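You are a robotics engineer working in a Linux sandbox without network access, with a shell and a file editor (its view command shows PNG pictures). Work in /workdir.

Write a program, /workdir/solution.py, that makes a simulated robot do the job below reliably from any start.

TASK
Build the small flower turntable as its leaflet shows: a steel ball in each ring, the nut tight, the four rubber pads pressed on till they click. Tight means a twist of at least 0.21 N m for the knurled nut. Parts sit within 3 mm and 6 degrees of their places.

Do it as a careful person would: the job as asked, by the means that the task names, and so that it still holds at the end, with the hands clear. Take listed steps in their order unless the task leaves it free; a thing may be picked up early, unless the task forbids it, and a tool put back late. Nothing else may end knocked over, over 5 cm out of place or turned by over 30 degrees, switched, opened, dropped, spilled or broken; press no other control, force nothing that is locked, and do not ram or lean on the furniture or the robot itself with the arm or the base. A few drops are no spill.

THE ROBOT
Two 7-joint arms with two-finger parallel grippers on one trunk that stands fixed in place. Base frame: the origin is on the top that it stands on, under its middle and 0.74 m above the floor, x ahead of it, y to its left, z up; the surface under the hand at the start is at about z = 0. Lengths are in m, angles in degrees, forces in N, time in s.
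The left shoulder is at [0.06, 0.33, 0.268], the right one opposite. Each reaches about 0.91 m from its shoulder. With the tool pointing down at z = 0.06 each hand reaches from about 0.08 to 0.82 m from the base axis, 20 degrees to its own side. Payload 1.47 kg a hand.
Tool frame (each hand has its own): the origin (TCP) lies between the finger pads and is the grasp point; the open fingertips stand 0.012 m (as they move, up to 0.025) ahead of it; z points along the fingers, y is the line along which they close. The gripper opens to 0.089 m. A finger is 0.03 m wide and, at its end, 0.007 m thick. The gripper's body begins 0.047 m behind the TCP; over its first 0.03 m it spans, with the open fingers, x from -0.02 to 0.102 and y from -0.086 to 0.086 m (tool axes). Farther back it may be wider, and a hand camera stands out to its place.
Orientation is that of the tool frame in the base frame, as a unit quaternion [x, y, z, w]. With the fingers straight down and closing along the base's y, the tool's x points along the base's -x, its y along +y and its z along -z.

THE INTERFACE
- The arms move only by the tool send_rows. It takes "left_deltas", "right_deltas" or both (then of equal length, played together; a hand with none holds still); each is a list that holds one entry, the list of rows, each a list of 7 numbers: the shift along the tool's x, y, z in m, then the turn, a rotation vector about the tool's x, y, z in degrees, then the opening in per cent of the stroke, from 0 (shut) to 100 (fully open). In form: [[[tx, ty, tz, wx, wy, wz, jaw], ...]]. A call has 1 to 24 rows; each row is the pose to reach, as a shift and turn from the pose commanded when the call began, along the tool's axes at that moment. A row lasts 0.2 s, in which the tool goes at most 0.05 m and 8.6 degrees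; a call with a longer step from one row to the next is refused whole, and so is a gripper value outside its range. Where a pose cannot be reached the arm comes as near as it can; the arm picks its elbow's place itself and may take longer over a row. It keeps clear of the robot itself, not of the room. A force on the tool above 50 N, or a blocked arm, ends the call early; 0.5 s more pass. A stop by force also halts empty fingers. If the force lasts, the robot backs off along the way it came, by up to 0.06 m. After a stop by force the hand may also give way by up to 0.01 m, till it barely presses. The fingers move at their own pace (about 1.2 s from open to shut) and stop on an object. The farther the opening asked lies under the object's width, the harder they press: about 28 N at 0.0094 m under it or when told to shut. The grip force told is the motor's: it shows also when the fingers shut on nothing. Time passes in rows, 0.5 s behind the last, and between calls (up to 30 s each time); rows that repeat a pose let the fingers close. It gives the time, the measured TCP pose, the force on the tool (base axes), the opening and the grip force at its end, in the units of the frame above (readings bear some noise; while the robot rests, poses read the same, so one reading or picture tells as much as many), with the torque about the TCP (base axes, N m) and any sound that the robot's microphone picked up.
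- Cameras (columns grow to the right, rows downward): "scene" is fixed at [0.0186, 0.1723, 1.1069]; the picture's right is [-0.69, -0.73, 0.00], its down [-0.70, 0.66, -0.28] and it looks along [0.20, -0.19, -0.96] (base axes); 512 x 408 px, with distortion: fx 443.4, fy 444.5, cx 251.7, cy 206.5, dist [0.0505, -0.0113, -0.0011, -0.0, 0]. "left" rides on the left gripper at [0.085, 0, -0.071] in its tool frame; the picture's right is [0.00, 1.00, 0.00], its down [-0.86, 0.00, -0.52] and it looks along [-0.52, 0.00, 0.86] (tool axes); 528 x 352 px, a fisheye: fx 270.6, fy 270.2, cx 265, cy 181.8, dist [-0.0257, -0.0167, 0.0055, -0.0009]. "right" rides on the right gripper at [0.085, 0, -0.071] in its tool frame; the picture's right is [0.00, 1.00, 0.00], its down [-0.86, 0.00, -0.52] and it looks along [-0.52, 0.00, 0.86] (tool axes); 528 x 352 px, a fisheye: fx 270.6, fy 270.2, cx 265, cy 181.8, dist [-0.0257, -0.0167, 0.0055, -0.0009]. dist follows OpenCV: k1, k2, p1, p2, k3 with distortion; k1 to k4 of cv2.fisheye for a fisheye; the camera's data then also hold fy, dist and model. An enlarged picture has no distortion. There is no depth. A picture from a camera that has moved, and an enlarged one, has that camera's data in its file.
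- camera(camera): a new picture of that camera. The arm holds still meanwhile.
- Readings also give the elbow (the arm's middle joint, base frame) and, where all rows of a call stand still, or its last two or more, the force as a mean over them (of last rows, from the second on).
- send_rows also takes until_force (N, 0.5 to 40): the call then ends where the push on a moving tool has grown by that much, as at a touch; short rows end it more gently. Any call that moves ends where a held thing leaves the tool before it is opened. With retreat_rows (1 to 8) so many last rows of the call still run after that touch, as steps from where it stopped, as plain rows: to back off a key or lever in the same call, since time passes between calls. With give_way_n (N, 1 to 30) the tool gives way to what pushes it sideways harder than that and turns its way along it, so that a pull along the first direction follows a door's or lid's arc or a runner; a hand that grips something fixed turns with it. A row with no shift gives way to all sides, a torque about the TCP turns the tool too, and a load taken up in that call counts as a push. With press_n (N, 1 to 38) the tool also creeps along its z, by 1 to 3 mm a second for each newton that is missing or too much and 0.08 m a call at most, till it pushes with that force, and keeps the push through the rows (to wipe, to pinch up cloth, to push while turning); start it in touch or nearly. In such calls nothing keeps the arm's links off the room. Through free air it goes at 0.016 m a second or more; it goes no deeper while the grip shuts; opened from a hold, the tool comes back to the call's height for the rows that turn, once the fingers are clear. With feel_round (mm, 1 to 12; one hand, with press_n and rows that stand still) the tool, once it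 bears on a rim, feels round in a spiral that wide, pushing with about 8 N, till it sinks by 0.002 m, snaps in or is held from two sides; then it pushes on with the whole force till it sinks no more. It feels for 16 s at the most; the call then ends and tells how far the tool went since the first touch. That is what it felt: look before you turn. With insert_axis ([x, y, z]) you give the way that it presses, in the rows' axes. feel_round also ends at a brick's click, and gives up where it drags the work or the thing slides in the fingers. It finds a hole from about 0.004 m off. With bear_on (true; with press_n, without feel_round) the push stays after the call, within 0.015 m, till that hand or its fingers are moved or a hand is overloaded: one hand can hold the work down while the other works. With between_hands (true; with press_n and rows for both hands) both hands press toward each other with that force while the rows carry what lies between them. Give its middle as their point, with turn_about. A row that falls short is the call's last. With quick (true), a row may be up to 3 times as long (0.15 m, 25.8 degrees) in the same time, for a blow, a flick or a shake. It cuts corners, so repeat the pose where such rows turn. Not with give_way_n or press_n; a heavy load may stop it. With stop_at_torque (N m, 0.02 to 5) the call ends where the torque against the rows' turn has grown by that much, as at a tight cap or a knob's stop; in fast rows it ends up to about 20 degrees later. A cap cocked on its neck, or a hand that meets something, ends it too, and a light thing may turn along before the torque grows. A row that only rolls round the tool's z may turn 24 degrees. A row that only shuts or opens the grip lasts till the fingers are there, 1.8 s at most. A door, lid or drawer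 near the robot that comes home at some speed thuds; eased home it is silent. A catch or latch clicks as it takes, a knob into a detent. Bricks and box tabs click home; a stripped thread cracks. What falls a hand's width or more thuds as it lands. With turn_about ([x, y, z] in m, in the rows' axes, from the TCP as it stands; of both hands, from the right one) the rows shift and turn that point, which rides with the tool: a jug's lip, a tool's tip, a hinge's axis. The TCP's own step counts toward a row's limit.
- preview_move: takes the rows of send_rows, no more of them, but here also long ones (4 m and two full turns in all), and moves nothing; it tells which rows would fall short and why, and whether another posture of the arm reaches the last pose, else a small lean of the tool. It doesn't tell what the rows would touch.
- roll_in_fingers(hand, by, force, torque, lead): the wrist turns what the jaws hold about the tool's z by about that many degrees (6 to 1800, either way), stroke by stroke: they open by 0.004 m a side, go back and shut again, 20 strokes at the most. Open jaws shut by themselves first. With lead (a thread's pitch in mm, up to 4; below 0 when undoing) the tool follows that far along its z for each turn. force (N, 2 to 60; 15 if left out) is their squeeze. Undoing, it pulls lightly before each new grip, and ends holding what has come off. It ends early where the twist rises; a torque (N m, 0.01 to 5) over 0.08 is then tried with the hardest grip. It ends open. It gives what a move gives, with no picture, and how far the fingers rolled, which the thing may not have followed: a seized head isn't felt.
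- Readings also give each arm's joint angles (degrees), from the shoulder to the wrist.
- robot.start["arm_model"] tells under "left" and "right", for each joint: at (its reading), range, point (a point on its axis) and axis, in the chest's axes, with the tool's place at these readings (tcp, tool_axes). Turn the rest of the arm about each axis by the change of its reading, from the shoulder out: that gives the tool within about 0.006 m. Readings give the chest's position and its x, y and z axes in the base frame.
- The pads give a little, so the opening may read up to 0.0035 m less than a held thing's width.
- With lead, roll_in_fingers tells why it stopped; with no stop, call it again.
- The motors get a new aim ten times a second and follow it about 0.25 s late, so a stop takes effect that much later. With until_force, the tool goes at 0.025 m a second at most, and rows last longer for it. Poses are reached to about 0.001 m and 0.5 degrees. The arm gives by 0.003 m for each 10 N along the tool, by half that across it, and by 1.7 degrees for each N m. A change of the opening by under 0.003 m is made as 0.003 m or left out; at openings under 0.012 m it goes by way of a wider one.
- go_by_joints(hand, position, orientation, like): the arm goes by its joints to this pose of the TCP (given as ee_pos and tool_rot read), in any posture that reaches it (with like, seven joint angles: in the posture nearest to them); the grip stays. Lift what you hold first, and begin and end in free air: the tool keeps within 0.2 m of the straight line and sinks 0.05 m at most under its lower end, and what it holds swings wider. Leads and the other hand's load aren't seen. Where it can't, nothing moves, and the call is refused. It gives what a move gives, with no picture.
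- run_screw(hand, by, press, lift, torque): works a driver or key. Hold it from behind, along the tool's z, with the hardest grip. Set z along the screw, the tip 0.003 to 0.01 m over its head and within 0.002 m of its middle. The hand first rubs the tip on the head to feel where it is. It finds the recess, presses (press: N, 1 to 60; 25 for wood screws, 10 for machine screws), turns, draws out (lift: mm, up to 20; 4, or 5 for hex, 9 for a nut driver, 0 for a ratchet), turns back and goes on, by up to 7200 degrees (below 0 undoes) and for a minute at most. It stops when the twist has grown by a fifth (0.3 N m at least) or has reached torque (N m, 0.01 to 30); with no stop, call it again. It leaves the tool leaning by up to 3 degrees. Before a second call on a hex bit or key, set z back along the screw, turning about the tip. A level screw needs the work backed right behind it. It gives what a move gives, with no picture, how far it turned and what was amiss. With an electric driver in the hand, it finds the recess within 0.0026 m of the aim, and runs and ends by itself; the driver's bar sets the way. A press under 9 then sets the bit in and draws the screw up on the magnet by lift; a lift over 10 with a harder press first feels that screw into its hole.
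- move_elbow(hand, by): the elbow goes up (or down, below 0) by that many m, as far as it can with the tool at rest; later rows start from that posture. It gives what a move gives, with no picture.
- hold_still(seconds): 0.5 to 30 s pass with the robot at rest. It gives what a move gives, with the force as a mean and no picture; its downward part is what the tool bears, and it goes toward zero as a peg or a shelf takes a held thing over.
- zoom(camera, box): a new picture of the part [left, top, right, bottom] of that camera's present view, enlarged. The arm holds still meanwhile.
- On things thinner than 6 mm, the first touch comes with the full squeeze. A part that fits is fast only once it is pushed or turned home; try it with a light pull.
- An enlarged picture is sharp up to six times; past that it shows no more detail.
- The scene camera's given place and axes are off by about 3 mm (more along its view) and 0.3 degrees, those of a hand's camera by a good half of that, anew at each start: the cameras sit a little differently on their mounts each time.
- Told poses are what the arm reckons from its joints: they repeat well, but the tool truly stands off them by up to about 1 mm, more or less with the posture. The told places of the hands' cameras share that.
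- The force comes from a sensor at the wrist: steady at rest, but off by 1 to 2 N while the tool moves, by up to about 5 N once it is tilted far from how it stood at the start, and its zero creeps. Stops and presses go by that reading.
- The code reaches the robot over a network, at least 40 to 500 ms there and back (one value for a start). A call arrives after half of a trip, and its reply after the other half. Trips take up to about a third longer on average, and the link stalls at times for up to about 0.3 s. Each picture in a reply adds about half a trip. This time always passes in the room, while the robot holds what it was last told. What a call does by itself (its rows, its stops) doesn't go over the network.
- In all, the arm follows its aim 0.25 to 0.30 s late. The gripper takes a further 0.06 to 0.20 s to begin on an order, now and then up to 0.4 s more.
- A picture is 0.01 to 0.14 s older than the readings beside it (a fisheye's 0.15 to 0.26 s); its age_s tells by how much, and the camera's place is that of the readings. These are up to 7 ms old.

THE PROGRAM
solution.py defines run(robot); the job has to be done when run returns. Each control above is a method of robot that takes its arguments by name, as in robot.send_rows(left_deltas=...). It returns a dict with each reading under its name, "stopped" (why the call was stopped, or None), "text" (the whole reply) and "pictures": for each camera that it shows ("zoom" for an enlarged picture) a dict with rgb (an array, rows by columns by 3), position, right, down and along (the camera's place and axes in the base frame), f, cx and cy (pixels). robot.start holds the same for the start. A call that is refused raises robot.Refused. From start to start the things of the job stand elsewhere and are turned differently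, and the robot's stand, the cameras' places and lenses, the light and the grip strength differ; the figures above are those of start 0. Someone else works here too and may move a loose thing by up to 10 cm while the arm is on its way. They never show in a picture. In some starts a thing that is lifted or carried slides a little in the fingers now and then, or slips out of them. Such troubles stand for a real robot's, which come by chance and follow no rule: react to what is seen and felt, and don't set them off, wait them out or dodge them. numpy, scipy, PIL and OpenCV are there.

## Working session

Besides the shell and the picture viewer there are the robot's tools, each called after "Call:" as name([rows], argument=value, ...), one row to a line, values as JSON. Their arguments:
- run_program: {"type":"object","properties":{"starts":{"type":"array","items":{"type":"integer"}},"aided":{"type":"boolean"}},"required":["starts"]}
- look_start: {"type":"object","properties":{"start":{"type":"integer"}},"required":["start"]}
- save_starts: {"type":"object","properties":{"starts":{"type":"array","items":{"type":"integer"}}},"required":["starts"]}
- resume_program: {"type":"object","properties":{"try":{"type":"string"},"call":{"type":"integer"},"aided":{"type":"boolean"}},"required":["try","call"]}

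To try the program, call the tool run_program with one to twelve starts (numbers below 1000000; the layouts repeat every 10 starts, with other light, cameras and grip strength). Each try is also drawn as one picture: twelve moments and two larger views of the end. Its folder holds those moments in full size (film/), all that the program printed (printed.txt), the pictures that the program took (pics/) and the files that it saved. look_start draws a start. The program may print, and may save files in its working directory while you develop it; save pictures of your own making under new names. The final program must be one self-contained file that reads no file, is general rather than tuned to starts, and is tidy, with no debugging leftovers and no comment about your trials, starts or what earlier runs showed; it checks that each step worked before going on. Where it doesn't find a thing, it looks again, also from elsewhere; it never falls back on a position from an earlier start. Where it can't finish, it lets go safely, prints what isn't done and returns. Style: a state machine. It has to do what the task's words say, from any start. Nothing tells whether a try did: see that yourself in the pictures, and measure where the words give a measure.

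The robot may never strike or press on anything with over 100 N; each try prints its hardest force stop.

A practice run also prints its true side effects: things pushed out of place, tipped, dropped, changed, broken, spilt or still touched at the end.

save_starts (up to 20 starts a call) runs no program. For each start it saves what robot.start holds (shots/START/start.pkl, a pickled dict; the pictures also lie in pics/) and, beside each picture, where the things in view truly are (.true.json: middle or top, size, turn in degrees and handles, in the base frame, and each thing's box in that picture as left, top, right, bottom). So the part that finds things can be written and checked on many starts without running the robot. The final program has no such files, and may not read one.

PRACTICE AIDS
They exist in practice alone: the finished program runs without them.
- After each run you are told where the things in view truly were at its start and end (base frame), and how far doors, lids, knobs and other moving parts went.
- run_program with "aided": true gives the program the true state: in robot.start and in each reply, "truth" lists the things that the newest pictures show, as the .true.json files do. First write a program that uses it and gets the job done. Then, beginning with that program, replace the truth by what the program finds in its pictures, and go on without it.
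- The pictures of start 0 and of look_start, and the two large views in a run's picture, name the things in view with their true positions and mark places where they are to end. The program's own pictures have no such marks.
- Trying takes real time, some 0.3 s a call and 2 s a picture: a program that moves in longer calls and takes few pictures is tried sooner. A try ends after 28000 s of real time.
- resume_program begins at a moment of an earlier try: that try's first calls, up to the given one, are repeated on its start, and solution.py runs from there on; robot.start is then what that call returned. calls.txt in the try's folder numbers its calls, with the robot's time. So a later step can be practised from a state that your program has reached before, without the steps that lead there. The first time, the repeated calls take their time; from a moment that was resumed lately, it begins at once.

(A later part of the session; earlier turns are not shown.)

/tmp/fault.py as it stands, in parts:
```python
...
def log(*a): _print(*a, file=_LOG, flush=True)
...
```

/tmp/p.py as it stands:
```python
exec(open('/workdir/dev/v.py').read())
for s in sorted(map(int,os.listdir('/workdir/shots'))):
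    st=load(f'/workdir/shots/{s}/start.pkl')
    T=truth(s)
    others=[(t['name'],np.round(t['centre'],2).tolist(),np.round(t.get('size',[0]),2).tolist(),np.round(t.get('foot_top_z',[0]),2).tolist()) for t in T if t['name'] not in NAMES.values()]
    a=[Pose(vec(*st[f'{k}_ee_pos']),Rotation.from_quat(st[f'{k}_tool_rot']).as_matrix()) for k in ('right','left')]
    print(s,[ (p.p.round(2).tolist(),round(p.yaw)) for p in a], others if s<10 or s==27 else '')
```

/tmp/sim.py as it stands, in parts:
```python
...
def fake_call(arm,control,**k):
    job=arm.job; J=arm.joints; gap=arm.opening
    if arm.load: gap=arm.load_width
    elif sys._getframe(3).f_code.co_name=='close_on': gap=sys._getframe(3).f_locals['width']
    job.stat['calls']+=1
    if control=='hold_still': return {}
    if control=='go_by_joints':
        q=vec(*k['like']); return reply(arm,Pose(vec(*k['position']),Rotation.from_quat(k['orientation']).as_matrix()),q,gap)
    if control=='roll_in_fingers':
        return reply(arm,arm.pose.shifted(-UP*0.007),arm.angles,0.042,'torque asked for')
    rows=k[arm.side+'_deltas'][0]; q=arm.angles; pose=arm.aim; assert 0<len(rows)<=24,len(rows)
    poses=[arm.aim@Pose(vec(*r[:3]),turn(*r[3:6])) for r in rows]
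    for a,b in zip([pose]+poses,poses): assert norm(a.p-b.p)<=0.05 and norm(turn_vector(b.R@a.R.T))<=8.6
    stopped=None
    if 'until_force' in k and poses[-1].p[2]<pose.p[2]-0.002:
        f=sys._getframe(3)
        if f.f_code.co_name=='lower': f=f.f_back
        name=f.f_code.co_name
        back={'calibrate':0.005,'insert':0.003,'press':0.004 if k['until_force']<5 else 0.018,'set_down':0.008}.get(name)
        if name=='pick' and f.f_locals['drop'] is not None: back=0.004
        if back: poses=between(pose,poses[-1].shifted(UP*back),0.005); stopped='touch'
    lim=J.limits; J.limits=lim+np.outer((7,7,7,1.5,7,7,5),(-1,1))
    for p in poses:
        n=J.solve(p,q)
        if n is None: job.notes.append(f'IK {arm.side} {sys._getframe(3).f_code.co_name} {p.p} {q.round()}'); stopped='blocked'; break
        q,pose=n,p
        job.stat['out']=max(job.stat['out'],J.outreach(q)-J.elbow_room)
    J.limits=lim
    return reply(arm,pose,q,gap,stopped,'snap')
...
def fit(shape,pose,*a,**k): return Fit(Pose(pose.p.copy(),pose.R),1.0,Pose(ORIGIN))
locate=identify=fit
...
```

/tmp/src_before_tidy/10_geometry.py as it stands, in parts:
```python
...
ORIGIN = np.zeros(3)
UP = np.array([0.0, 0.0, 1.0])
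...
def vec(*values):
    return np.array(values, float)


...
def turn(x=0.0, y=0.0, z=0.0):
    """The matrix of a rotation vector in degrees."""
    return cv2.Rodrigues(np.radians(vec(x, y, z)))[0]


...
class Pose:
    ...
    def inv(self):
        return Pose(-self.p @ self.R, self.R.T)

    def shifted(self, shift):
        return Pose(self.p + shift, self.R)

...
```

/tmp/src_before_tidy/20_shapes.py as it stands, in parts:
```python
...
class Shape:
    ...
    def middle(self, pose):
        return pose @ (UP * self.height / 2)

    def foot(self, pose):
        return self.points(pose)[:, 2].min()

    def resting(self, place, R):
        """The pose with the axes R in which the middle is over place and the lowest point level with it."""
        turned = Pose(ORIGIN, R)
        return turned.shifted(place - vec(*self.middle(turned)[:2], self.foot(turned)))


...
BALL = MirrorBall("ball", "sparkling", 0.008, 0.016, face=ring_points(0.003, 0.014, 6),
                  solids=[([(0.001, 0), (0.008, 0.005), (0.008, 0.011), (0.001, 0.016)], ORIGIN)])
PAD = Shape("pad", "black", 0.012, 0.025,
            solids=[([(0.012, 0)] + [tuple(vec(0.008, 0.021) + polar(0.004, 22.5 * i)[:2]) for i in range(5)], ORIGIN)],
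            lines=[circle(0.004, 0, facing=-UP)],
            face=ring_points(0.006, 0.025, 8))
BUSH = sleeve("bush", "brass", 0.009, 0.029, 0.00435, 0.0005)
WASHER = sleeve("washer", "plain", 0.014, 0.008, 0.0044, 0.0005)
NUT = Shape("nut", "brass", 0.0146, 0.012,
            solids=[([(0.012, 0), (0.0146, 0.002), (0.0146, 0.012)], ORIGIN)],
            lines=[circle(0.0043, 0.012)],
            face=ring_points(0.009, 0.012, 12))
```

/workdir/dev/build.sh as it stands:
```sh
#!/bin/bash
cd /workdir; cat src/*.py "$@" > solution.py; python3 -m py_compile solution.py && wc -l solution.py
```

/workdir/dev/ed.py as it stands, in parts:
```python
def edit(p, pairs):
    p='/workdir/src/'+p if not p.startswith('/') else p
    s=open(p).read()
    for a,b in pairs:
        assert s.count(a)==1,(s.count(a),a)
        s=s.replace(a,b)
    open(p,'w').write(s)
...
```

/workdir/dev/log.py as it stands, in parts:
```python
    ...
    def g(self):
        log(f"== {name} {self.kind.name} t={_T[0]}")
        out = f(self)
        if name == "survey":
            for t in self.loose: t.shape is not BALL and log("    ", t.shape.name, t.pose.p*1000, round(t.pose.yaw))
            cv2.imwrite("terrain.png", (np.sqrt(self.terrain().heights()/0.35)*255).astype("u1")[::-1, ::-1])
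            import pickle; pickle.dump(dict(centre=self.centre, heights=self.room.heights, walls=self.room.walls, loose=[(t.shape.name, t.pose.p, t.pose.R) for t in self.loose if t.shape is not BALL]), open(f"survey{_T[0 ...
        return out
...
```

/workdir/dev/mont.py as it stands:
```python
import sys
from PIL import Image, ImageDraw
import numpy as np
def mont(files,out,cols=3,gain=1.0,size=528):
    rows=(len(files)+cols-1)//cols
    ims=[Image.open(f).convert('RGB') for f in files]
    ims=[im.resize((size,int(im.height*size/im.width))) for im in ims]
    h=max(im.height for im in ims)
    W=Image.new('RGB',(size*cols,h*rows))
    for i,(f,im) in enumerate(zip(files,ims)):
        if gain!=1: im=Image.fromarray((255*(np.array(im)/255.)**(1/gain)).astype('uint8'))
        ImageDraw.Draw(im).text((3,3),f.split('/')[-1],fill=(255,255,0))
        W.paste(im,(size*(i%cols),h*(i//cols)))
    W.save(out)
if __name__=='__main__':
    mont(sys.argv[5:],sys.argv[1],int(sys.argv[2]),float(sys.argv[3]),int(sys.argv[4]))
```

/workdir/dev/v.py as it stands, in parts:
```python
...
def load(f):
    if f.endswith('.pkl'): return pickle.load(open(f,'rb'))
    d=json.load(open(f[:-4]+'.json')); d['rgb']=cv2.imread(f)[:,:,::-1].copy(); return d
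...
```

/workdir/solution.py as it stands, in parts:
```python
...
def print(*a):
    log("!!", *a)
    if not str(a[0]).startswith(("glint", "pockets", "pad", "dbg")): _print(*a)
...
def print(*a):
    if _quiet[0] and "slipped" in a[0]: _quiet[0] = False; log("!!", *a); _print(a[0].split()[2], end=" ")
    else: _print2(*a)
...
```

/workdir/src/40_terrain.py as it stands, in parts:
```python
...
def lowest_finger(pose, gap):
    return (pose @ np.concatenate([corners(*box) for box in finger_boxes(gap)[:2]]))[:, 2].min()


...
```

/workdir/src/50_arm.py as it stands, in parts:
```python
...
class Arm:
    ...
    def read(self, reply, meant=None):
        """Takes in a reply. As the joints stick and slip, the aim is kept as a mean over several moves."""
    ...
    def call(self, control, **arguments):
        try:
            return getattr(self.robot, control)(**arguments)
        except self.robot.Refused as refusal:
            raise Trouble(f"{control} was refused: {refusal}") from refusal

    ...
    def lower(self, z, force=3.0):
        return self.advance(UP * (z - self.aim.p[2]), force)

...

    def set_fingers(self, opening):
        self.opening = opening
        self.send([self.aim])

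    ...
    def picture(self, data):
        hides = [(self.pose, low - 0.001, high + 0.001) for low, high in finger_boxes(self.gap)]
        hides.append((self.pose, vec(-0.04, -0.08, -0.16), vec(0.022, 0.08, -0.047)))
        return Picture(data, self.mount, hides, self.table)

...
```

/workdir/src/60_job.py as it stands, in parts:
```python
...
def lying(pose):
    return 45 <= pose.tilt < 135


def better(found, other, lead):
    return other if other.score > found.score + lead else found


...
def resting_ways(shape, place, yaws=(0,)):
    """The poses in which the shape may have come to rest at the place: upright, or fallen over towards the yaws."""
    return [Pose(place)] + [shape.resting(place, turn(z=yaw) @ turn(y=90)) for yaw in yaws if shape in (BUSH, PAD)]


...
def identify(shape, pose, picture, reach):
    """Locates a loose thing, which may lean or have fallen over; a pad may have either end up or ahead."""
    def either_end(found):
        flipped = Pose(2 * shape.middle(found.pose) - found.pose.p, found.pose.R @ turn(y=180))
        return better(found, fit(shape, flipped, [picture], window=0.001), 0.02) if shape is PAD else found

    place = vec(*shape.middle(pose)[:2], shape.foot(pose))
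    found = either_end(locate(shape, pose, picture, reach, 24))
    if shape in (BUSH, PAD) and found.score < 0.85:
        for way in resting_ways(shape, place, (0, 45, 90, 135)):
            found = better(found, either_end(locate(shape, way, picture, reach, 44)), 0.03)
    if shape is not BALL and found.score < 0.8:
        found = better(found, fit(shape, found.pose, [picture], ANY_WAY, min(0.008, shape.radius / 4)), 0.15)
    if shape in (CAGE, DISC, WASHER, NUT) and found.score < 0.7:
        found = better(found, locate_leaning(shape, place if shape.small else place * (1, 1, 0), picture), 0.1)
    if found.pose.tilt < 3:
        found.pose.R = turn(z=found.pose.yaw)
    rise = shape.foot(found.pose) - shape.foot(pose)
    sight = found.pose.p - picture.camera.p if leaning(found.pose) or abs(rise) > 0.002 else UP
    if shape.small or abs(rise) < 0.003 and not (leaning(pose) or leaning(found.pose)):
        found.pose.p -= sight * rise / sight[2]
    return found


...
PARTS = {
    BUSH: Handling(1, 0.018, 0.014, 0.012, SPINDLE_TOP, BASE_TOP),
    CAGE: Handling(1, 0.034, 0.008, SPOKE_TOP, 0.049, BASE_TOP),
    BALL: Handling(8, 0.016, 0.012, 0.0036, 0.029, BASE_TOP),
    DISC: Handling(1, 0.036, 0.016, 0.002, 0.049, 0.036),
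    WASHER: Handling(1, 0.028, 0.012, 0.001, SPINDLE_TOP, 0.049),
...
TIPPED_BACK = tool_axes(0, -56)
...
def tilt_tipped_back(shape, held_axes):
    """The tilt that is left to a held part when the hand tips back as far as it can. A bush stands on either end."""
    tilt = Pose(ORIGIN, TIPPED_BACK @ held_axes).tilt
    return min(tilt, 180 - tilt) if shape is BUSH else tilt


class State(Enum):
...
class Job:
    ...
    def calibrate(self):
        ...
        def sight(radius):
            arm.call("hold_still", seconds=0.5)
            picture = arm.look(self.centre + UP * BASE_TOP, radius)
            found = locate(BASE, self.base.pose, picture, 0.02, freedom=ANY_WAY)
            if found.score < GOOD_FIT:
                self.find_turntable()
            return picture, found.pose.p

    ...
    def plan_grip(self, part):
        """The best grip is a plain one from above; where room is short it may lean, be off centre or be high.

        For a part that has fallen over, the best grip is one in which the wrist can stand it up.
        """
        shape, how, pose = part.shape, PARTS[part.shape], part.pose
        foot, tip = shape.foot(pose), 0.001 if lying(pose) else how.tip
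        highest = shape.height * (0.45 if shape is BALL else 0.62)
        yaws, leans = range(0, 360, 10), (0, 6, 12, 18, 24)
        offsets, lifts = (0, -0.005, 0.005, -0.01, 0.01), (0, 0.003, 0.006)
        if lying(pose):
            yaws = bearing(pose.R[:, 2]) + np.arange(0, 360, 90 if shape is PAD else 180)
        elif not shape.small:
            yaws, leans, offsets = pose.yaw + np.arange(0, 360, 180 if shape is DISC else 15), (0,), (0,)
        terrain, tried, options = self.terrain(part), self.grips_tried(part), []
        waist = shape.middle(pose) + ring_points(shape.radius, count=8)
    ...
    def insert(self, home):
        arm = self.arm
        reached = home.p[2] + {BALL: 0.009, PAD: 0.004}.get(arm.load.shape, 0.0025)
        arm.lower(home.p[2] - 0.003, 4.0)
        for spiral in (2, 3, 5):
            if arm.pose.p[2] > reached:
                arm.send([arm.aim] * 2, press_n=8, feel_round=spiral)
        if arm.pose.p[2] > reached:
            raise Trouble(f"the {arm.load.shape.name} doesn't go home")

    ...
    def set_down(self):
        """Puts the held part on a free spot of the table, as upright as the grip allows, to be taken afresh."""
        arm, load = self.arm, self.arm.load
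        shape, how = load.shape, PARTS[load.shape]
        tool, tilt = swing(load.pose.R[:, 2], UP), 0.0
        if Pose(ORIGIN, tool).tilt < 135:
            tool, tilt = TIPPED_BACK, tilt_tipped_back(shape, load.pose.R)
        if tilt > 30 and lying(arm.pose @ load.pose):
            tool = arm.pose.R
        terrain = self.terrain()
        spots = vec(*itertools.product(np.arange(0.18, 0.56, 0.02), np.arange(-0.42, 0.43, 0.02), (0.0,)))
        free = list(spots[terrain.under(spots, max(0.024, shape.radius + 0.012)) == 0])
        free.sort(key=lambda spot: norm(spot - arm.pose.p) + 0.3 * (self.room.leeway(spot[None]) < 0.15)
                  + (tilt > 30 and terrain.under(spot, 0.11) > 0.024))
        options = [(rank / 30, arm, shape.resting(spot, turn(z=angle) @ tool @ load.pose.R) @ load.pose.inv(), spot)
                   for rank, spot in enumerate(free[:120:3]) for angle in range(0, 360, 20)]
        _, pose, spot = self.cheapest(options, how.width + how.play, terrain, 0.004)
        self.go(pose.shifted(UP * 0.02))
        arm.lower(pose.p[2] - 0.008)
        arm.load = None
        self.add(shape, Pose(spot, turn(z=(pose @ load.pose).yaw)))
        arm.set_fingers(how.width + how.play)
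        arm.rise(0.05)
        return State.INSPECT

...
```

View /tmp/m.png

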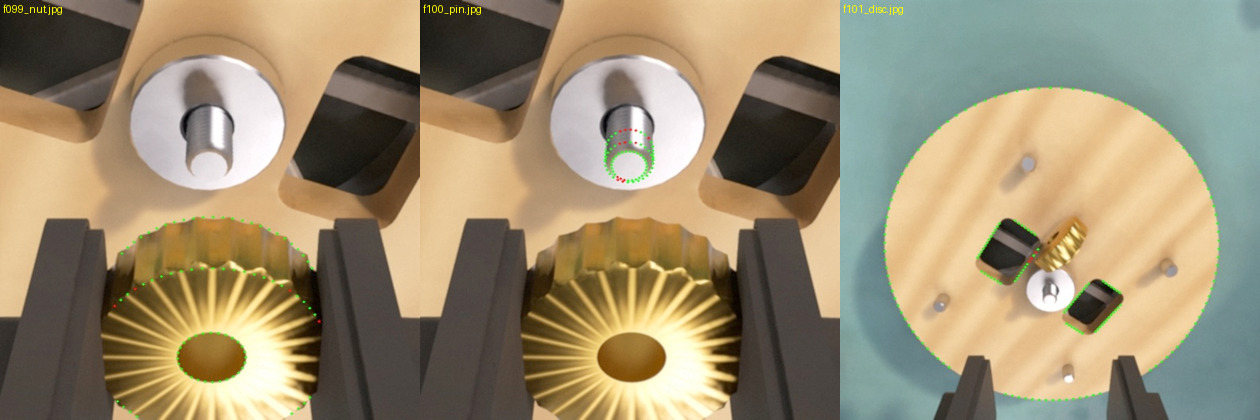

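```bash
cd /workdir/runs/044_start53 && grep -n "roll" calls.txt | cut -c1-600; n=$(grep -n "roll" calls.txt | head -1 | cut -d: -f1); sed -n "$((n-6)),$((n+2))p" calls.txt | cut -c1-400; echo; grep -A14 "== pick nut" ../043_start53/log.txt | cut -c1-180;  grep -B6 -A3 "== tighten nut" ../043_start53/log.txt | cut -c1-220
```

```text
374:374 695.5 s roll_in_fingers
368 669.2 s send_rows
369 670.2 s send_rows
370 671.1 s send_rows
371 671.4 s zoom
372 672.7 s send_rows
373 674.3 s send_rows
374 695.5 s roll_in_fingers
375 697.1 s send_rows
376 698.7 s send_rows

== pick nut t=566.6
   568.5 r send_ n=4  p=[ 381.5 -193.    38.8] gap=42.1 F=[0.3, 0.7, 0.1] sw=-17 q4,7=[154, -27] out=0.414  
   569.5 r send_ n=1  p=[ 381.7 -193.1   39.2] gap=42.1 F=[0.3, 0.7, 0.0] sw=-17 q4,7=[154, -27] out=0.414  
   572.3 r send_ n=11 {'until_force': 3.0} p=[ 381.7 -192.7   23.9] gap=42.1 F=[0.2, 0.8, 0.7] sw=-16 q4,7=[154, -25] out=0.414 stopped in row 10 (right hand): TOUCH; the commanded
   573.3 r send_ n=1  p=[ 381.6 -194.3   25.5] gap=42.1 F=[0.4, 0.9, -0.2] sw=-16 q4,7=[154, -26] out=0.414  
   574.9 r send_ n=1  p=[ 381.7 -194.    25.8] gap=27.7 F=[0.6, 0.7, 0.2] sw=-17 q4,7=[154, -26] out=0.414  
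   576.0 r send_ n=2  p=[ 380.9 -193.6   41.7] gap=27.7 F=[0.3, 0.8, -0.3] sw=-17 q4,7=[154, -28] out=0.415  
== mount nut t=576.0
   580.3 r send_ n=17  p=[241.5  65.7 123.8] gap=27.7 F=[0.6, 0.5, -0.4] sw=-15 q4,7=[133, -28] out=0.374  
   581.3 r send_ n=1  p=[243.2  65.1 124.6] gap=27.7 F=[0.5, 0.6, -0.4] sw=-15 q4,7=[133, -28] out=0.374  
    fit#70 nut score 0.89 at [242.53  66.37  98.17] moved [-0.72  1.01 -1.3 ] yaw 45.1 tilt 0.3
    fit#71 pin score 0.71 at [242.57  65.87  69.61] moved [-0.44  0.12  0.  ] yaw 0.0 tilt 0.0
   582.9 r send_ n=2  p=[243.5  64.3  98.6] gap=27.7 F=[0.5, 0.3, 0.0] sw=-14 q4,7=[134, -26] out=0.366  
   584.6 r send_ n=6 {'until_force': 4.0} p=[243.3  64.7  93.1] gap=27.7 F=[0.6, 0.9, 0.4] sw=-14 q4,7=[135, -25] out=0.364 stopped in row 5 (right hand): TOUCH; the commanded pose
== tighten nut t=584.6
   580.3 r send_ n=17  p=[241.5  65.7 123.8] gap=27.7 F=[0.6, 0.5, -0.4] sw=-15 q4,7=[133, -28] out=0.374  
   581.3 r send_ n=1  p=[243.2  65.1 124.6] gap=27.7 F=[0.5, 0.6, -0.4] sw=-15 q4,7=[133, -28] out=0.374  
    fit#70 nut score 0.89 at [242.53  66.37  98.17] moved [-0.72  1.01 -1.3 ] yaw 45.1 tilt 0.3
    fit#71 pin score 0.71 at [242.57  65.87  69.61] moved [-0.44  0.12  0.  ] yaw 0.0 tilt 0.0
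   582.9 r send_ n=2  p=[243.5  64.3  98.6] gap=27.7 F=[0.5, 0.3, 0.0] sw=-14 q4,7=[134, -26] out=0.366  
   584.6 r send_ n=6 {'until_force': 4.0} p=[243.3  64.7  93.1] gap=27.7 F=[0.6, 0.9, 0.4] sw=-14 q4,7=[135, -25] out=0.364 stopped in row 5 (right hand): TOUCH; the commanded pose now lies on the row's line, as fa 
== tighten nut t=584.6
   649.7 r roll_ n=0 {'by': 1080, 'torque': 0.3} p=[243.2  65.1  89.1] gap=42.1 F=[0.8, 0.2, 0.5] sw=21 q4,7=[135, 154] out=0.357  
   712.2 r roll_ n=0 {'by': 1080, 'torque': 0.3} p=[242.8  65.   85.3] gap=42.1 F=[0.5, 0.2, 0.2] sw=24 q4,7=[135, 154] out=0.355  
   745.8 r roll_ n=0 {'by': 1080, 'torque': 0.3} p=[242.8  65.   84.5] gap=42.1 F=[0.6, 0.3, 0.4] sw=-2 q4,7=[136, -4] out=0.359 the twist at the wrist rose to the torque asked for 
```

```bash
cd /workdir && cat > /tmp/e.py <<'E'
import numpy as np, cv2
def run(robot):
    def show(tag):
        r=robot.zoom(camera="right",box=[165,130,365,330])
        cv2.imwrite(f"{tag}.jpg",r["pictures"]["zoom"]["rgb"][:,:,::-1])
        T=r.get("truth"); T=T if isinstance(T,list) else [t for v in T.values() for t in (v if isinstance(v,list) else v.get("things",[]))]
        print(tag,[ {k:v for k,v in t.items() if k not in("box",)} for t in T if "nut" in t["name"]][:1])
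    print(robot.start["text"][:700])
    show("a")
    r=robot.send_rows(right_deltas=[[[0,0,0,0,0,0,42]]]); print(r["right_ee_pos"],r["right_ft_force"])
    show("b")
    r=robot.hold_still(seconds=2)
    show("c")
E
cp /tmp/e.py solution.py
```

```text
(no output)
```

Call:
resume_program(try="044_start53", call=373, aided=true)

```text
start 53: the program ran to its end; ended at 680 s after 5 calls; force stops 0; side effects: none; picture: runs/045_start53/film.png
truly, at the start (base frame, m): green spindle base middle [0.244, 0.066, 0.035], turned -98.0 degrees; brass bush middle [0.389, -0.062, 0.015], turned -69.0 degrees; ball cage middle [0.159, -0.139, 0.005], turned -82.0 degrees; steel ball middle [0.209, -0.354, 0.019], turned -61.0 degrees; steel ball middle [0.245, -0.334, 0.019], turned -61.0 degrees; steel ball middle [0.282, -0.313, 0.019], turned -61.0 degrees; steel ball middle [0.319, -0.293, 0.019], turned -61.0 degrees; steel ball middle [0.229, -0.391, 0.019], turned -61.0 degrees; steel ball middle [0.266, -0.371, 0.019], turned -61.0 degrees; steel ball middle [0.302, -0.35, 0.019], turned -61.0 degrees; steel ball middle [0.339, -0.33, 0.019], turned -61.0 degrees; plywood disc middle [0.234, 0.31, 0.012], turned -85.0 degrees; thick washer middle [0.329, -0.2, 0.004], turned -79.0 degrees; knurled nut middle [0.383, -0.193, 0.006], turned -65.0 degrees; rubber pad middle [0.454, 0.203, 0.013], turned -66.0 degrees; rubber pad middle [0.379, 0.225, 0.013], turned -126.0 degrees
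truly, at the end (base frame, m): green spindle base middle [0.243, 0.065, 0.035], turned -98.0 degrees; brass bush middle [0.243, 0.065, 0.035], turned -72.0 degrees; ball cage middle [0.244, 0.066, 0.025], turned -75.0 degrees; steel ball middle [0.259, 0.008, 0.028], turned 36.0 degrees; steel ball middle [0.186, 0.051, 0.028], turned -22.0 degrees; steel ball middle [0.214, 0.014, 0.028], turned -1.0 degrees; steel ball middle [0.191, 0.096, 0.028], turned -49.0 degrees; steel ball middle [0.228, 0.124, 0.028], turned 29.0 degrees; steel ball middle [0.301, 0.081, 0.028], turned -33.0 degrees; steel ball middle [0.273, 0.118, 0.028], turned 34.0 degrees; steel ball middle [0.295, 0.036, 0.028], turned 20.0 degrees; plywood disc middle [0.243, 0.065, 0.047], turned -120.0 degrees; thick washer middle [0.243, 0.066, 0.053], turned -34.0 degrees; knurled nut middle [0.243, 0.065, 0.07], turned -34.0 degrees; rubber pad middle [0.454, 0.203, 0.013], turned -66.0 degrees; rubber pad middle [0.379, 0.225, 0.013], turned -126.0 degrees
time: 674.3
left_ee_pos: [0.3, 0.3301, 0.5197]
left_tool_rot: [0.707, -0.707, 0.0, 0.0]
left_ft_force: [0.7, -0.1, 0.4]
left_moment: [0.01, 0.11, 0.01]
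left_finger_gap: 0.0436
left_gripper_force: 0.1
left_joint angles: [-14.0, -32.0, 6.9, 95.1, 4.0, 116.6, -96.3]
left_elbow: [-0.046, 0.297, 0.5441]
right_ee_pos: [0.2426, 0.065, 0.0922]
right_tool_rot: [0.765, 0.644, -0.002, -0.001]
right_ft_force: [-0.4, -3.5, -0.1]
right_moment: [-0.11, 0.21, -0.01]
right_finger_gap: 0.0277
right_gripper_force: 23.0
right_joint angles: [25.5, 7.7, 39.6, 134.5, -7.2, 40.1, -9.9]
right_elbow: [0.1171, -0.266, 0.5531]
right joints allow a turn about the tool's z of: [190.0, -200.0]
chest position: [-0.0002, -0
a [{'name': 'knurled nut', 'centre': [0.243, 0.066, 0.074], 'size': [0.03, 0.03, 0.012], 'yaw': -33.0, 'tilt': 0, 'foot_top_z': [0.068, 0.08]}]
[0.2434, 0.0663, 0.0945] [0.9, 0.3, 0.3]
b [{'name': 'knurled nut', 'centre': [0.243, 0.065, 0.07], 'size': [0.03, 0.03, 0.012], 'yaw': -34.0, 'tilt': 0, 'foot_top_z': [0.064, 0.076]}]
c [{'name': 'knurled nut', 'centre': [0.243, 0.065, 0.07], 'size': [0.03, 0.03, 0.012], 'yaw': -34.0, 'tilt': 0, 'foot_top_z': [0.064, 0.076]}]
```

```bash
cd /workdir/runs/044_start59 && grep -n "pad score 1.00\|pad score 0.9" log.txt | head -12 | cut -c1-140; python3 ../../dev/mont.py /tmp/m.png 4 2.2 320 f155_pad.jpg f156_pad.jpg f157_pad.jpg f168_pad.jpg
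```

```text
680:    fit#137 pad score 1.00 at [365.62 436.3    0.33] moved [0.62 0.2  0.33] yaw 0.0 tilt 0.0
710:    fit#144 pad score 1.00 at [313.53 288.88  -1.27] moved [ 0.13  0.58 -1.27] yaw 0.0 tilt 0.0
714:    fit#146 pad score 1.00 at [314.05 288.36   0.4 ] moved [-0.18 -0.52  0.4 ] yaw 0.0 tilt 0.0
744:    fit#153 pad score 1.00 at [329.04 199.71   1.85] moved [ 0.24 -0.29  1.85] yaw 0.0 tilt 0.0
745:    fit#154 pad score 0.99 at [328.6  199.37  25.78] moved [-0.45 -0.34 -1.08] yaw 0.0 tilt 180.0
748:    fit#155 pad score 1.00 at [329.07 199.37   2.37] moved [ 0.02 -1.05  2.37] yaw 0.0 tilt 0.0
749:    fit#156 pad score 1.00 at [328.95 198.56  25.54] moved [-0.11 -0.8  -1.83] yaw 0.0 tilt 180.0
791:    fit#168 pad score 1.00 at [298.82 239.57   2.27] moved [-0.48 -1.13  2.27] yaw -0.0 tilt 0.0
792:    fit#169 pad score 1.00 at [298.71 238.78  25.43] moved [-0.1  -0.8  -1.84] yaw -0.0 tilt 180.0
858:    fit#181 pad score 1.00 at [200.72 -99.48   2.54] moved [-0.98 -0.38  2.54] yaw 0.0 tilt 0.0
859:    fit#182 pad score 1.00 at [199.84 -99.81  25.87] moved [-0.88 -0.33 -1.67] yaw 0.0 tilt 180.0
902:    fit#194 pad score 1.00 at [279.42 219.45   2.32] moved [-0.58 -1.25  2.32] yaw 52.6 tilt 0.0
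```

View /tmp/m.png

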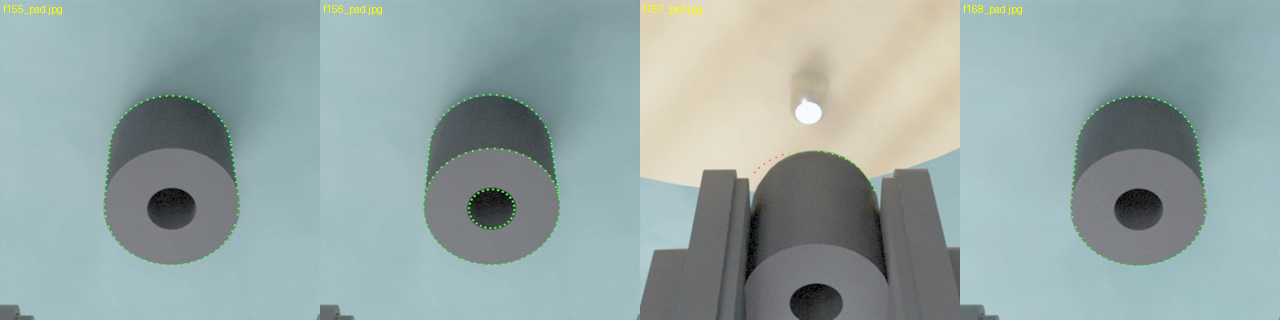

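```bash
cd /workdir/runs/044_start52 && n=$(grep -n "FAULT ball" log.txt | head -1 | cut -d: -f1); sed -n "$n,\$p" log.txt | grep -v "glint\|send_\|go_by" | cut -c1-140 | head -120
```

```text
!! FAULT ball share 0.87 at [338.03  -6.48  48.57] t=228.3
!! MOUNT: the ball slipped out of the fingers.
== recover ball t=229.8
== calibrate ball t=233.3
== inspect ball t=233.3
    fit#25 base score 0.76 at [311.19 -51.13   0.82] moved [ 0.01  0.19 -0.02] yaw 0.0 tilt 0.0
    fit#26 cage score 0.75 at [311.51 -51.1   20.79] moved [-1.68  0.03 -0.06] yaw 30.9 tilt 0.0
== approach ball t=235.3
== search ball t=235.3
    fit#27 ball score 0.84 at [363.13 -46.96  20.08] moved [-0.37  0.74  0.08] yaw 0.0 tilt 0.0
== approach ball t=246.6
    fit#28 ball score 0.86 at [363.56 -47.18  19.39] moved [-0.27  0.47 -0.61] yaw 0.0 tilt 0.0
== pick ball t=253.1
!! PICK: the fingers didn't close on the ball.
== recover ball t=261.9
== calibrate ball t=265.8
== inspect ball t=265.8
    fit#29 base score 0.78 at [311.16 -51.47   0.82] moved [-0.03 -0.34 -0.02] yaw 0.0 tilt 0.0
    fit#30 cage score 0.85 at [312.23 -50.96  20.71] moved [ 1.07  0.51 -0.13] yaw 31.4 tilt 0.0
== approach ball t=267.8
    fit#31 ball block score 1.00 at [ 330.56 -430.7     1.06] moved [0.05 0.95 1.06] yaw 50.4 tilt 0.0
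== pick ball t=273.3
== mount ball t=284.1
!! FAULT ball share 0.54 at [ 241.55 -198.5    39.24] t=287.8
!! MOUNT: the ball slipped out of the fingers.
== recover ball t=289.6
== calibrate ball t=293.3
== inspect ball t=293.3
    fit#32 base score 0.77 at [311.3  -51.23   0.7 ] moved [ 0.14  0.25 -0.14] yaw 0.0 tilt 0.0
    fit#33 cage score 0.85 at [312.34 -50.68  20.65] moved [-0.96  0.55 -0.19] yaw 31.4 tilt 0.0
== approach ball t=297.4
== search ball t=297.4
    fit#34 ball score 0.76 at [ 255.51 -238.67    0.09] moved [-0.89  0.63  0.09] yaw 0.0 tilt 0.0
== approach ball t=306.8
    fit#35 ball score 0.89 at [ 255.53 -238.63    0.12] moved [0.03 0.05 0.12] yaw 0.0 tilt 0.0
== pick ball t=313.1
== mount ball t=324.3
    fit#36 cage score 0.69 at [312.26 -50.42  20.84] moved [0.96 0.81 0.  ] yaw 31.4 tilt 0.0
    fit#37 cage score 0.68 at [312.26 -50.42  20.84] moved [0.96 0.81 0.  ] yaw 31.4 tilt 0.0
== inspect ball t=339.0
    fit#38 base score 0.77 at [311.46 -51.48   0.81] moved [ 0.16 -0.25 -0.04] yaw 0.0 tilt 0.0
    fit#39 cage score 0.84 at [312.47 -50.79  20.7 ] moved [-1.    0.69 -0.14] yaw 31.4 tilt 0.0
    fit#40 ball score 0.64 at [279.84  -0.12  21.  ] moved [0.31 0.12 0.16] yaw 0.0 tilt 0.0
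    fit#41 ball score 0.54 at [282.2   -0.3   21.18] moved [-0.13  0.64  0.34] yaw 0.0 tilt 0.0
    fit#42 ball score 0.45 at [280.1   -2.54  21.03] moved [-0.13  0.5   0.19] yaw 0.0 tilt 0.0
    fit#43 ball score 0.64 at [279.84  -0.14  21.07] moved [-0.39  0.1   0.23] yaw 0.0 tilt 0.0
== approach ball t=341.2
    fit#44 ball block score 0.96 at [ 330.95 -431.38    1.54] moved [ 0.39 -0.68  1.54] yaw 50.4 tilt 0.0
== pick ball t=348.4
== mount ball t=358.9
    fit#45 cage score 0.90 at [312.7  -50.69  20.84] moved [1.24 0.78 0.  ] yaw 31.4 tilt 0.0
== inspect ball t=373.7
    fit#46 base score 0.78 at [311.38 -51.41   0.78] moved [-0.09  0.07 -0.06] yaw 0.0 tilt 0.0
    fit#47 cage score 0.83 at [312.75 -50.39  20.68] moved [-0.63 -0.98 -0.16] yaw 31.4 tilt 0.0
== approach ball t=375.9
    fit#48 ball block score 1.00 at [ 331.16 -431.32    1.29] moved [0.22 0.06 1.29] yaw 50.7 tilt 0.0
== pick ball t=381.8
== mount ball t=393.9
    fit#49 cage score 0.91 at [313.3  -50.4   20.84] moved [1.92 1.01 0.  ] yaw 31.3 tilt 0.0
== inspect ball t=409.9
    fit#50 base score 0.80 at [311.34 -51.46   0.82] moved [-0.04 -0.05 -0.02] yaw 0.0 tilt 0.0
    fit#51 cage score 0.82 at [312.99 -50.6   20.71] moved [-0.35  0.86 -0.13] yaw 31.4 tilt 0.0
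== approach ball t=412.4
    fit#52 ball block score 1.00 at [ 331.07 -430.22    1.15] moved [-0.1   1.1   1.15] yaw 50.4 tilt 0.0
== pick ball t=417.9
== mount ball t=429.6
    fit#53 cage score 0.88 at [313.09 -49.9   20.84] moved [1.75 1.55 0.  ] yaw 31.5 tilt 0.0
== inspect ball t=442.9
    fit#54 base score 0.79 at [311.11 -51.27   0.83] moved [-0.23  0.19 -0.01] yaw 0.0 tilt 0.0
    fit#55 cage score 0.83 at [312.6  -50.26  20.7 ] moved [-0.51  1.01 -0.14] yaw 31.6 tilt 0.0
== approach ball t=446.6
    fit#56 ball block score 1.00 at [ 330.55 -430.75    1.18] moved [-0.52 -0.53  1.18] yaw 49.9 tilt 0.0
== pick ball t=455.4
== mount ball t=465.0
    fit#57 cage score 0.78 at [312.99 -50.18  20.84] moved [1.88 1.09 0.  ] yaw 31.5 tilt 0.0
== inspect ball t=480.8
    fit#58 base score 0.78 at [311.4  -51.1    0.91] moved [0.29 0.17 0.07] yaw 0.0 tilt 0.0
    fit#59 cage score 0.82 at [312.76 -49.95  20.82] moved [-0.64  1.14 -0.02] yaw 31.5 tilt 0.0
== approach ball t=484.7
    fit#60 ball block score 1.00 at [ 331.11 -429.87    1.32] moved [0.57 0.88 1.32] yaw 49.9 tilt 0.0
== pick ball t=490.2
== mount ball t=502.2
    fit#61 cage score 0.84 at [313.17 -50.19  20.84] moved [1.77 0.91 0.  ] yaw 31.5 tilt 0.0
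== inspect ball t=517.6
    fit#62 base score 0.77 at [311.09 -51.11   0.91] moved [-0.31 -0.01  0.07] yaw 0.0 tilt 0.0
    fit#63 cage score 0.81 at [312.63 -50.2   20.81] moved [-0.46  0.9  -0.03] yaw 31.4 tilt 0.0
== approach ball t=519.8
    fit#64 ball block score 1.00 at [ 330.78 -429.69    1.3 ] moved [-0.33  0.18  1.3 ] yaw 49.9 tilt 0.0
== pick ball t=525.2
== mount ball t=536.1
    fit#65 cage score 0.69 at [312.58 -50.52  20.84] moved [1.49 0.59 0.  ] yaw 31.5 tilt 0.0
    fit#66 cage score 0.65 at [312.56 -50.16  20.84] moved [1.47 0.94 0.  ] yaw 31.2 tilt 0.0
== inspect ball t=550.8
    fit#67 base score 0.79 at [311.37 -51.06   0.81] moved [ 0.28  0.05 -0.03] yaw 0.0 tilt 0.0
    fit#68 cage score 0.78 at [312.64 -49.96  20.74] moved [-0.73  1.11 -0.1 ] yaw 31.5 tilt 0.0
== approach ball t=554.7
== nudge ball t=554.7
!! NUDGE: there is no room or reach for the hand.
== recover ball t=554.7
== calibrate ball t=554.7
== inspect ball t=554.7
    fit#69 base score 0.81 at [311.63 -51.38   0.85] moved [ 0.26 -0.32  0.01] yaw 0.0 tilt 0.0
    fit#70 cage score 0.78 at [312.89 -50.28  20.78] moved [-0.74  1.1  -0.06] yaw 31.5 tilt 0.0
    fit#71 ball score 0.80 at [363.58 -20.25  20.54] moved [ 0.07 -0.17 -0.3 ] yaw 0.0 tilt 0.0
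    fit#72 ball score 0.69 at [326.44   6.88  20.73] moved [ 0.06 -0.06 -0.11] yaw 0.0 tilt 0.0
    fit#73 ball score 0.64 at [326.43   9.51  20.84] moved [ 0.74 -0.24  0.  ] yaw 0.0 tilt 0.0
    fit#74 ball score 0.42 at [328.58   4.51  21.13] moved [ 0.09 -0.33  0.29] yaw 0.0 tilt 0.0
    fit#75 ball score 0.71 at [326.02   7.14  20.85] moved [0.34 0.19 0.01] yaw 0.0 tilt 0.0
    fit#76 ball score 0.71 at [281.32   2.14  20.59] moved [-0.4   0.24 -0.25] yaw 0.0 tilt 0.0
    fit#77 ball score 0.38 at [252.03 -33.47  21.54] moved [0.13 0.36 0.7 ] yaw 0.0 tilt 0.0
    fit#78 ball score 0.59 at [253.69 -36.98  20.68] moved [-0.31 -0.35 -0.17] yaw 0.0 tilt 0.0
    fit#79 ball score 0.60 at [258.42 -36.63  20.55] moved [ 0.22 -0.01 -0.29] yaw 0.0 tilt 0.0
    fit#80 ball score 0.59 at [253.69 -36.98  20.66] moved [ 0.39  0.35 -0.18] yaw 0.0 tilt 0.0
    fit#81 ball score 0.69 at [260.46 -81.96  20.76] moved [-0.69  0.03 -0.08] yaw 0.0 tilt 0.0
    fit#82 ball score 0.60 at [262.68 -83.27  20.49] moved [-1.27 -0.58 -0.35] yaw 0.0 tilt 0.0
    fit#83 ball score 0.50 at [258.23 -79.42  20.42] moved [-0.82  0.47 -0.43] yaw 0.0 tilt 0.0
    fit#84 ball score 0.69 at [260.43 -81.98  20.76] moved [-0.02  0.71 -0.08] yaw 0.0 tilt 0.0
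    fit#85 ball score 0.71 at [ 298.15 -108.87   20.98] moved [-0.13  0.14  0.13] yaw 0.0 tilt 0.0
    fit#86 ball score 0.70 at [ 343.29 -102.69   20.65] moved [-0.35 -0.83 -0.2 ] yaw 0.0 tilt 0.0
    fit#87 ball score 0.54 at [346.41 -98.83  21.17] moved [-0.03  1.64  0.33] yaw 0.0 tilt 0.0
```

```bash
cd /workdir/runs && python3 - <<'E'
import glob,re
import numpy as np
R=[]
for f in sorted(glob.glob('04[034]*/log.txt')):
    if '044_start59' in f: continue
    L=[l for l in open(f).read().split('\n')]
    for a,b in zip(L,L[1:]):
        if ' pad score' in a and a.endswith('tilt 0.0') and ' pad score' in b and b.endswith('tilt 180.0'):
            R.append((float(a.split()[3]),float(b.split()[3]),f[:11]))
A=np.array([r[:2] for r in R]); good=A[:,0]>0.55
print(len(A),good.sum(),np.quantile((A[:,0]-A[:,1])[good],[0,.02,.05,.1,.5,1]).round(2))
print(sorted([r for r in R if r[0]>0.55],key=lambda r:r[0]-r[1])[:10])
E
```

```text
110 104 [0.34 0.35 0.36 0.36 0.39 0.73]
[(1.0, 0.66, '040_start44'), (1.0, 0.65, '040_start46'), (1.0, 0.65, '044_start57'), (1.0, 0.65, '044_start57'), (1.0, 0.64, '040_start40'), (1.0, 0.64, '040_start40'), (1.0, 0.64, '040_start44'), (1.0, 0.64, '040_start47'), (1.0, 0.64, '043_start55'), (0.96, 0.6, '043_start58')]
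```

```bash
cd /workdir && cat > /tmp/t.py <<'E'
exec(open('/workdir/dev/ed.py').read())
edit('60_job.py',[
("""    return [Pose(place)] + [shape.resting(place, turn(z=yaw) @ turn(y=90)) for yaw in yaws if shape in (BUSH, PAD)]
""","""    rolls = shape.small and shape is not BALL
    return [Pose(place)] + [shape.resting(place, turn(z=yaw) @ turn(y=90)) for yaw in yaws if rolls]
"""),
('''    """Locates a loose thing, which may lean or have fallen over; a pad may have either end up or ahead."""
    def either_end(found):
        flipped = Pose(2 * shape.middle(found.pose) - found.pose.p, found.pose.R @ turn(y=180))
        return better(found, fit(shape, flipped, [picture], window=0.001), 0.02) if shape is PAD else found

''','''    """Locates a loose thing, which may lean or have fallen over, with either end up or ahead."""
    def merit(found):       # a pad's outline suits both ends, so it counts for more where its hole shows too
        return found.score + 0.15 * (shape is PAD and (found.pose.inv() @ picture.camera.p)[2] < 0)

    def either_end(found):
        if shape is not PAD and not (shape is NUT and lying(found.pose)):
            return found
        flipped = Pose(2 * shape.middle(found.pose) - found.pose.p, found.pose.R @ turn(y=180))
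        return max(found, fit(shape, flipped, [picture], window=0.001), key=merit)

    def or_fallen(found, lead):
        for way in resting_ways(shape, place, (0, 45, 90, 135)):
            found = better(found, either_end(locate(shape, way, picture, reach, 44)), lead)
        return found

'''),
("""        for way in resting_ways(shape, place, (0, 45, 90, 135)):
            found = better(found, either_end(locate(shape, way, picture, reach, 44)), 0.03)
    if shape is not BALL and""","""        found = or_fallen(found, 0.03)
    if shape is not BALL and"""),
("""    if found.pose.tilt < 3:
        found.pose.R""","""    if shape in (WASHER, NUT) and found.score < 0.6:
        found = or_fallen(found, 0.1)
    if found.pose.tilt < 3:
        found.pose.R"""),
('''    """The tilt that is left to a held part when the hand tips back as far as it can. A bush stands on either end."""
    tilt = Pose(ORIGIN, TIPPED_BACK @ held_axes).tilt
    return min(tilt, 180 - tilt) if shape is BUSH else tilt
''','''    """The tilt that is left to a held part when the hand tips back as far as it can."""
    tilt = Pose(ORIGIN, TIPPED_BACK @ held_axes).tilt
    return min(tilt, 180 - tilt) if shape in (BUSH, WASHER) else tilt       # these two stand on either end
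'''),
("""        foot, tip = shape.foot(pose), 0.001 if lying(pose) else how.tip
""","""        foot, tip = shape.foot(pose), max(0.001, shape.radius - 0.011) if lying(pose) else how.tip
"""),
("""        arm.lower(home.p[2] - 0.003, 4.0)
        for spiral""","""        arm.lower(home.p[2] - 0.003, 4.0)
        arm.rest()          # after a touch the hand may still be on its way back up
        for spiral"""),
("""        reached = home.p[2] + {BALL: 0.009, PAD: 0.004}.get(arm.load.shape, 0.0025)
""","""        reached = home.p[2] + {BALL: 0.009, PAD: 0.004, NUT: 0.002}.get(arm.load.shape, 0.0025)
"""),
("""            arm.call("hold_still", seconds=0.5)
""","""            arm.rest()
"""),
("""        options = [(rank / 30, arm, shape.resting(spot, turn(z=angle) @ tool @ load.pose.R) @ load.pose.inv(), spot)
                   for rank, spot in enumerate(free[:120:3]) for angle in range(0, 360, 20)]
""","""        poses = [shape.resting(ORIGIN, turn(z=angle) @ tool @ load.pose.R) @ load.pose.inv()
                 for angle in range(0, 360, 20)]
        lift = UP * max(0.0, -lowest_finger(poses[0], how.width))
        options = [(rank / 30, arm, pose.shifted(spot + lift), spot)
                   for rank, spot in enumerate(free[:120:3]) for pose in poses]
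"""),
])
edit('50_arm.py',[
("""    def set_fingers(self, opening):""","""    def rest(self):
        self.read(self.call("hold_still", seconds=0.5), self.aim)

    def set_fingers(self, opening):""")])
E
python3 /tmp/t.py && sed -i "s/if control=='hold_still': return {}/if control=='hold_still': return reply(arm,arm.pose,arm.angles,gap)/" dev/sim.py && cat > dev/preset.py <<'E'


# ---- development: begin with parts already on
_init = Job.__init__
def _preset(self, robot):
    _init(self, robot)
    for shape in PARTS:
        if shape.name == PRESET: self.kind = shape; break
        self.mounted[shape] = set(range(PARTS[shape].count))
    self.nut_tight = bool(self.mounted[NUT])
    self.best = sum(map(len, self.mounted.values()))
Job.__init__ = _preset
_inspect0 = Job.inspect
def _stop(self):
    out = _inspect0(self)
    if STOP and self.kind.name == STOP: _print("STOP"); self.undone = lambda: []; return State.FINISHED
    return out
Job.inspect = _stop
E
echo 'PRESET, STOP = "nut", "pad"' > /tmp/p.py; dev/build.sh dev/log.py dev/preset.py /tmp/p.py; grep -n "arm_model" -c runs/045_start53/printed.txt
```

```text
1933 solution.py
0
```

Call:
resume_program(try="044_start53", call=376)

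```text
start 53: the program crashed; ended at 699 s after 0 calls; force stops 0; side effects: none; picture: runs/046_start53/film.png
truly, at the start (base frame, m): green spindle base middle [0.244, 0.066, 0.035], turned -98.0 degrees; brass bush middle [0.389, -0.062, 0.015], turned -69.0 degrees; ball cage middle [0.159, -0.139, 0.005], turned -82.0 degrees; steel ball middle [0.209, -0.354, 0.019], turned -61.0 degrees; steel ball middle [0.245, -0.334, 0.019], turned -61.0 degrees; steel ball middle [0.282, -0.313, 0.019], turned -61.0 degrees; steel ball middle [0.319, -0.293, 0.019], turned -61.0 degrees; steel ball middle [0.229, -0.391, 0.019], turned -61.0 degrees; steel ball middle [0.266, -0.371, 0.019], turned -61.0 degrees; steel ball middle [0.302, -0.35, 0.019], turned -61.0 degrees; steel ball middle [0.339, -0.33, 0.019], turned -61.0 degrees; plywood disc middle [0.234, 0.31, 0.012], turned -85.0 degrees; thick washer middle [0.329, -0.2, 0.004], turned -79.0 degrees; knurled nut middle [0.383, -0.193, 0.006], turned -65.0 degrees; rubber pad middle [0.454, 0.203, 0.013], turned -66.0 degrees; rubber pad middle [0.379, 0.225, 0.013], turned -126.0 degrees
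truly, at the end (base frame, m): green spindle base middle [0.243, 0.065, 0.035], turned -98.0 degrees; ball cage middle [0.244, 0.066, 0.025], turned -78.0 degrees; plywood disc middle [0.244, 0.066, 0.047], turned -126.0 degrees; thick washer middle [0.243, 0.065, 0.053], turned -33.0 degrees; knurled nut middle [0.249, 0.093, 0.062], turned -134.0 degrees; rubber pad middle [0.454, 0.203, 0.013], turned -66.0 degrees; rubber pad middle [0.379, 0.225, 0.013], turned -126.0 degrees; rubber pad middle [0.524, 0.254, 0.013], turned -120.0 degrees; rubber pad middle [0.4, 0.284, 0.013], turned -61.0 degrees; turntable leaflet middle [0.548, -0.082, 0.133], turned -83.0 degrees; ball block middle [0.273, -0.343, 0.007], turned -61.0 degrees
Traceback (most recent call last):
  File "solution.py", line 1867, in run
    Job(robot).run()
    ~~~^^^^^^^
  File "solution.py", line 1920, in _preset
    _init(self, robot)
    ~~~~~^^^^^^^^^^^^^
  File "solution.py", line 1128, in __init__
    self.arms = [Arm(robot, "right"), Arm(robot, "left")]
                 ~~~^^^^^^^^^^^^^^^^
  File "solution.py", line 701, in __init__
    self.lens = Picture(robot.start["pictures"][side])
                        ~~~~~~~~~~~~~~~~~~~~~~~^^^^^^
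KeyError: 'right'
```

```bash
cd /workdir && python3 - <<'E'
s=open('dev/preset.py').read()
s=s.replace("    _init(self, robot)\n","    robot.start['pictures'] = {k: robot.camera(camera=k)['pictures'][k] for k in ('left', 'right')}\n    _init(self, robot)\n")
open('dev/preset.py','w').write(s)
E
dev/build.sh dev/log.py dev/preset.py /tmp/p.py
```

```text
1934 solution.py
```

Call:
resume_program(try="044_start53", call=376)

```text
start 53: the program ran to its end; ended at 1004 s after 169 calls; force stops 0; side effects: none; picture: runs/047_start53/film.png
truly, at the start (base frame, m): green spindle base middle [0.244, 0.066, 0.035], turned -98.0 degrees; brass bush middle [0.389, -0.062, 0.015], turned -69.0 degrees; ball cage middle [0.159, -0.139, 0.005], turned -82.0 degrees; steel ball middle [0.209, -0.354, 0.019], turned -61.0 degrees; steel ball middle [0.245, -0.334, 0.019], turned -61.0 degrees; steel ball middle [0.282, -0.313, 0.019], turned -61.0 degrees; steel ball middle [0.319, -0.293, 0.019], turned -61.0 degrees; steel ball middle [0.229, -0.391, 0.019], turned -61.0 degrees; steel ball middle [0.266, -0.371, 0.019], turned -61.0 degrees; steel ball middle [0.302, -0.35, 0.019], turned -61.0 degrees; steel ball middle [0.339, -0.33, 0.019], turned -61.0 degrees; plywood disc middle [0.234, 0.31, 0.012], turned -85.0 degrees; thick washer middle [0.329, -0.2, 0.004], turned -79.0 degrees; knurled nut middle [0.383, -0.193, 0.006], turned -65.0 degrees; rubber pad middle [0.454, 0.203, 0.013], turned -66.0 degrees; rubber pad middle [0.379, 0.225, 0.013], turned -126.0 degrees
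truly, at the end (base frame, m): green spindle base middle [0.243, 0.065, 0.035], turned -98.0 degrees; ball cage middle [0.244, 0.066, 0.025], turned -78.0 degrees; plywood disc middle [0.244, 0.066, 0.047], turned -126.0 degrees; thick washer middle [0.243, 0.065, 0.053], turned -33.0 degrees; knurled nut middle [0.249, 0.093, 0.062], turned -134.0 degrees; rubber pad middle [0.454, 0.203, 0.013], turned -66.0 degrees; rubber pad middle [0.379, 0.225, 0.013], turned -126.0 degrees; rubber pad middle [0.524, 0.254, 0.013], turned -120.0 degrees; rubber pad middle [0.4, 0.284, 0.013], turned -61.0 degrees; potted bay middle [0.294, -0.547, 0.253], turned 0.0 degrees; bay pot middle [0.3, -0.558, 0.138], turned 0.0 degrees
CALIBRATE: the turntable has been moved.
CALIBRATE: the turntable has been moved.
CALIBRATE: the turntable has been moved.
CALIBRATE: the turntable has been moved.
CALIBRATE: the turntable has been moved.
CALIBRATE: the turntable has been moved.
CALIBRATE: the turntable has been moved.
CALIBRATE: the turntable has been moved.
CALIBRATE: the turntable has been moved.
CALIBRATE: the turntable has been moved.
CALIBRATE: the turntable has been moved.
Not done: nut (1 to go), pad (4 to go), tightening the nut, pressing the pads home.
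```

```bash
cd /workdir && grep " mount \[" runs/044_start53/log.txt | cut -c1-200; python3 - <<'E'
import re
L=[l for l in open('/workdir/runs/044_start53/log.txt') if ' mount [' in l]
out=[]
for l in L:
    v=[[float(x) for x in g.split()] for g in re.findall(r'\[([^\]]*)\]',l)]
    out.append((v[0][2]/1000,[x/1000 for x in v[2]],v[3]))
open('/tmp/p.py','w').write(f'PRESET, STOP = "nut", "pad"\nCAL = {out}\n')
s=open('/workdir/dev/preset.py').read()
s=s.replace("    self.nut_tight =","    for arm, (z, p, r) in zip(self.arms[::-1], CAL): self.levels[arm], arm.mount = z, Pose(vec(*p), turn(*r))\n    self.nut_tight =")
open('/workdir/dev/preset.py','w').write(s)
E
dev/build.sh dev/log.py dev/preset.py /tmp/p.py
```

```text
    fit#5 base score 0.89 at [244.17  65.9    0.83] moved [0.07 0.11 0.  ] yaw 0.0 tilt 0.0 mount [-0.35  1.71 -0.18] [ 0.27  0.09 -0.04]
    fit#10 base score 0.87 at [242.49  65.72   0.31] moved [-1.08  0.97  0.  ] yaw 0.0 tilt 0.0 mount [ 0.46 -0.5  -0.96] [ 0.13 -0.04 -0.03]
1936 solution.py
```

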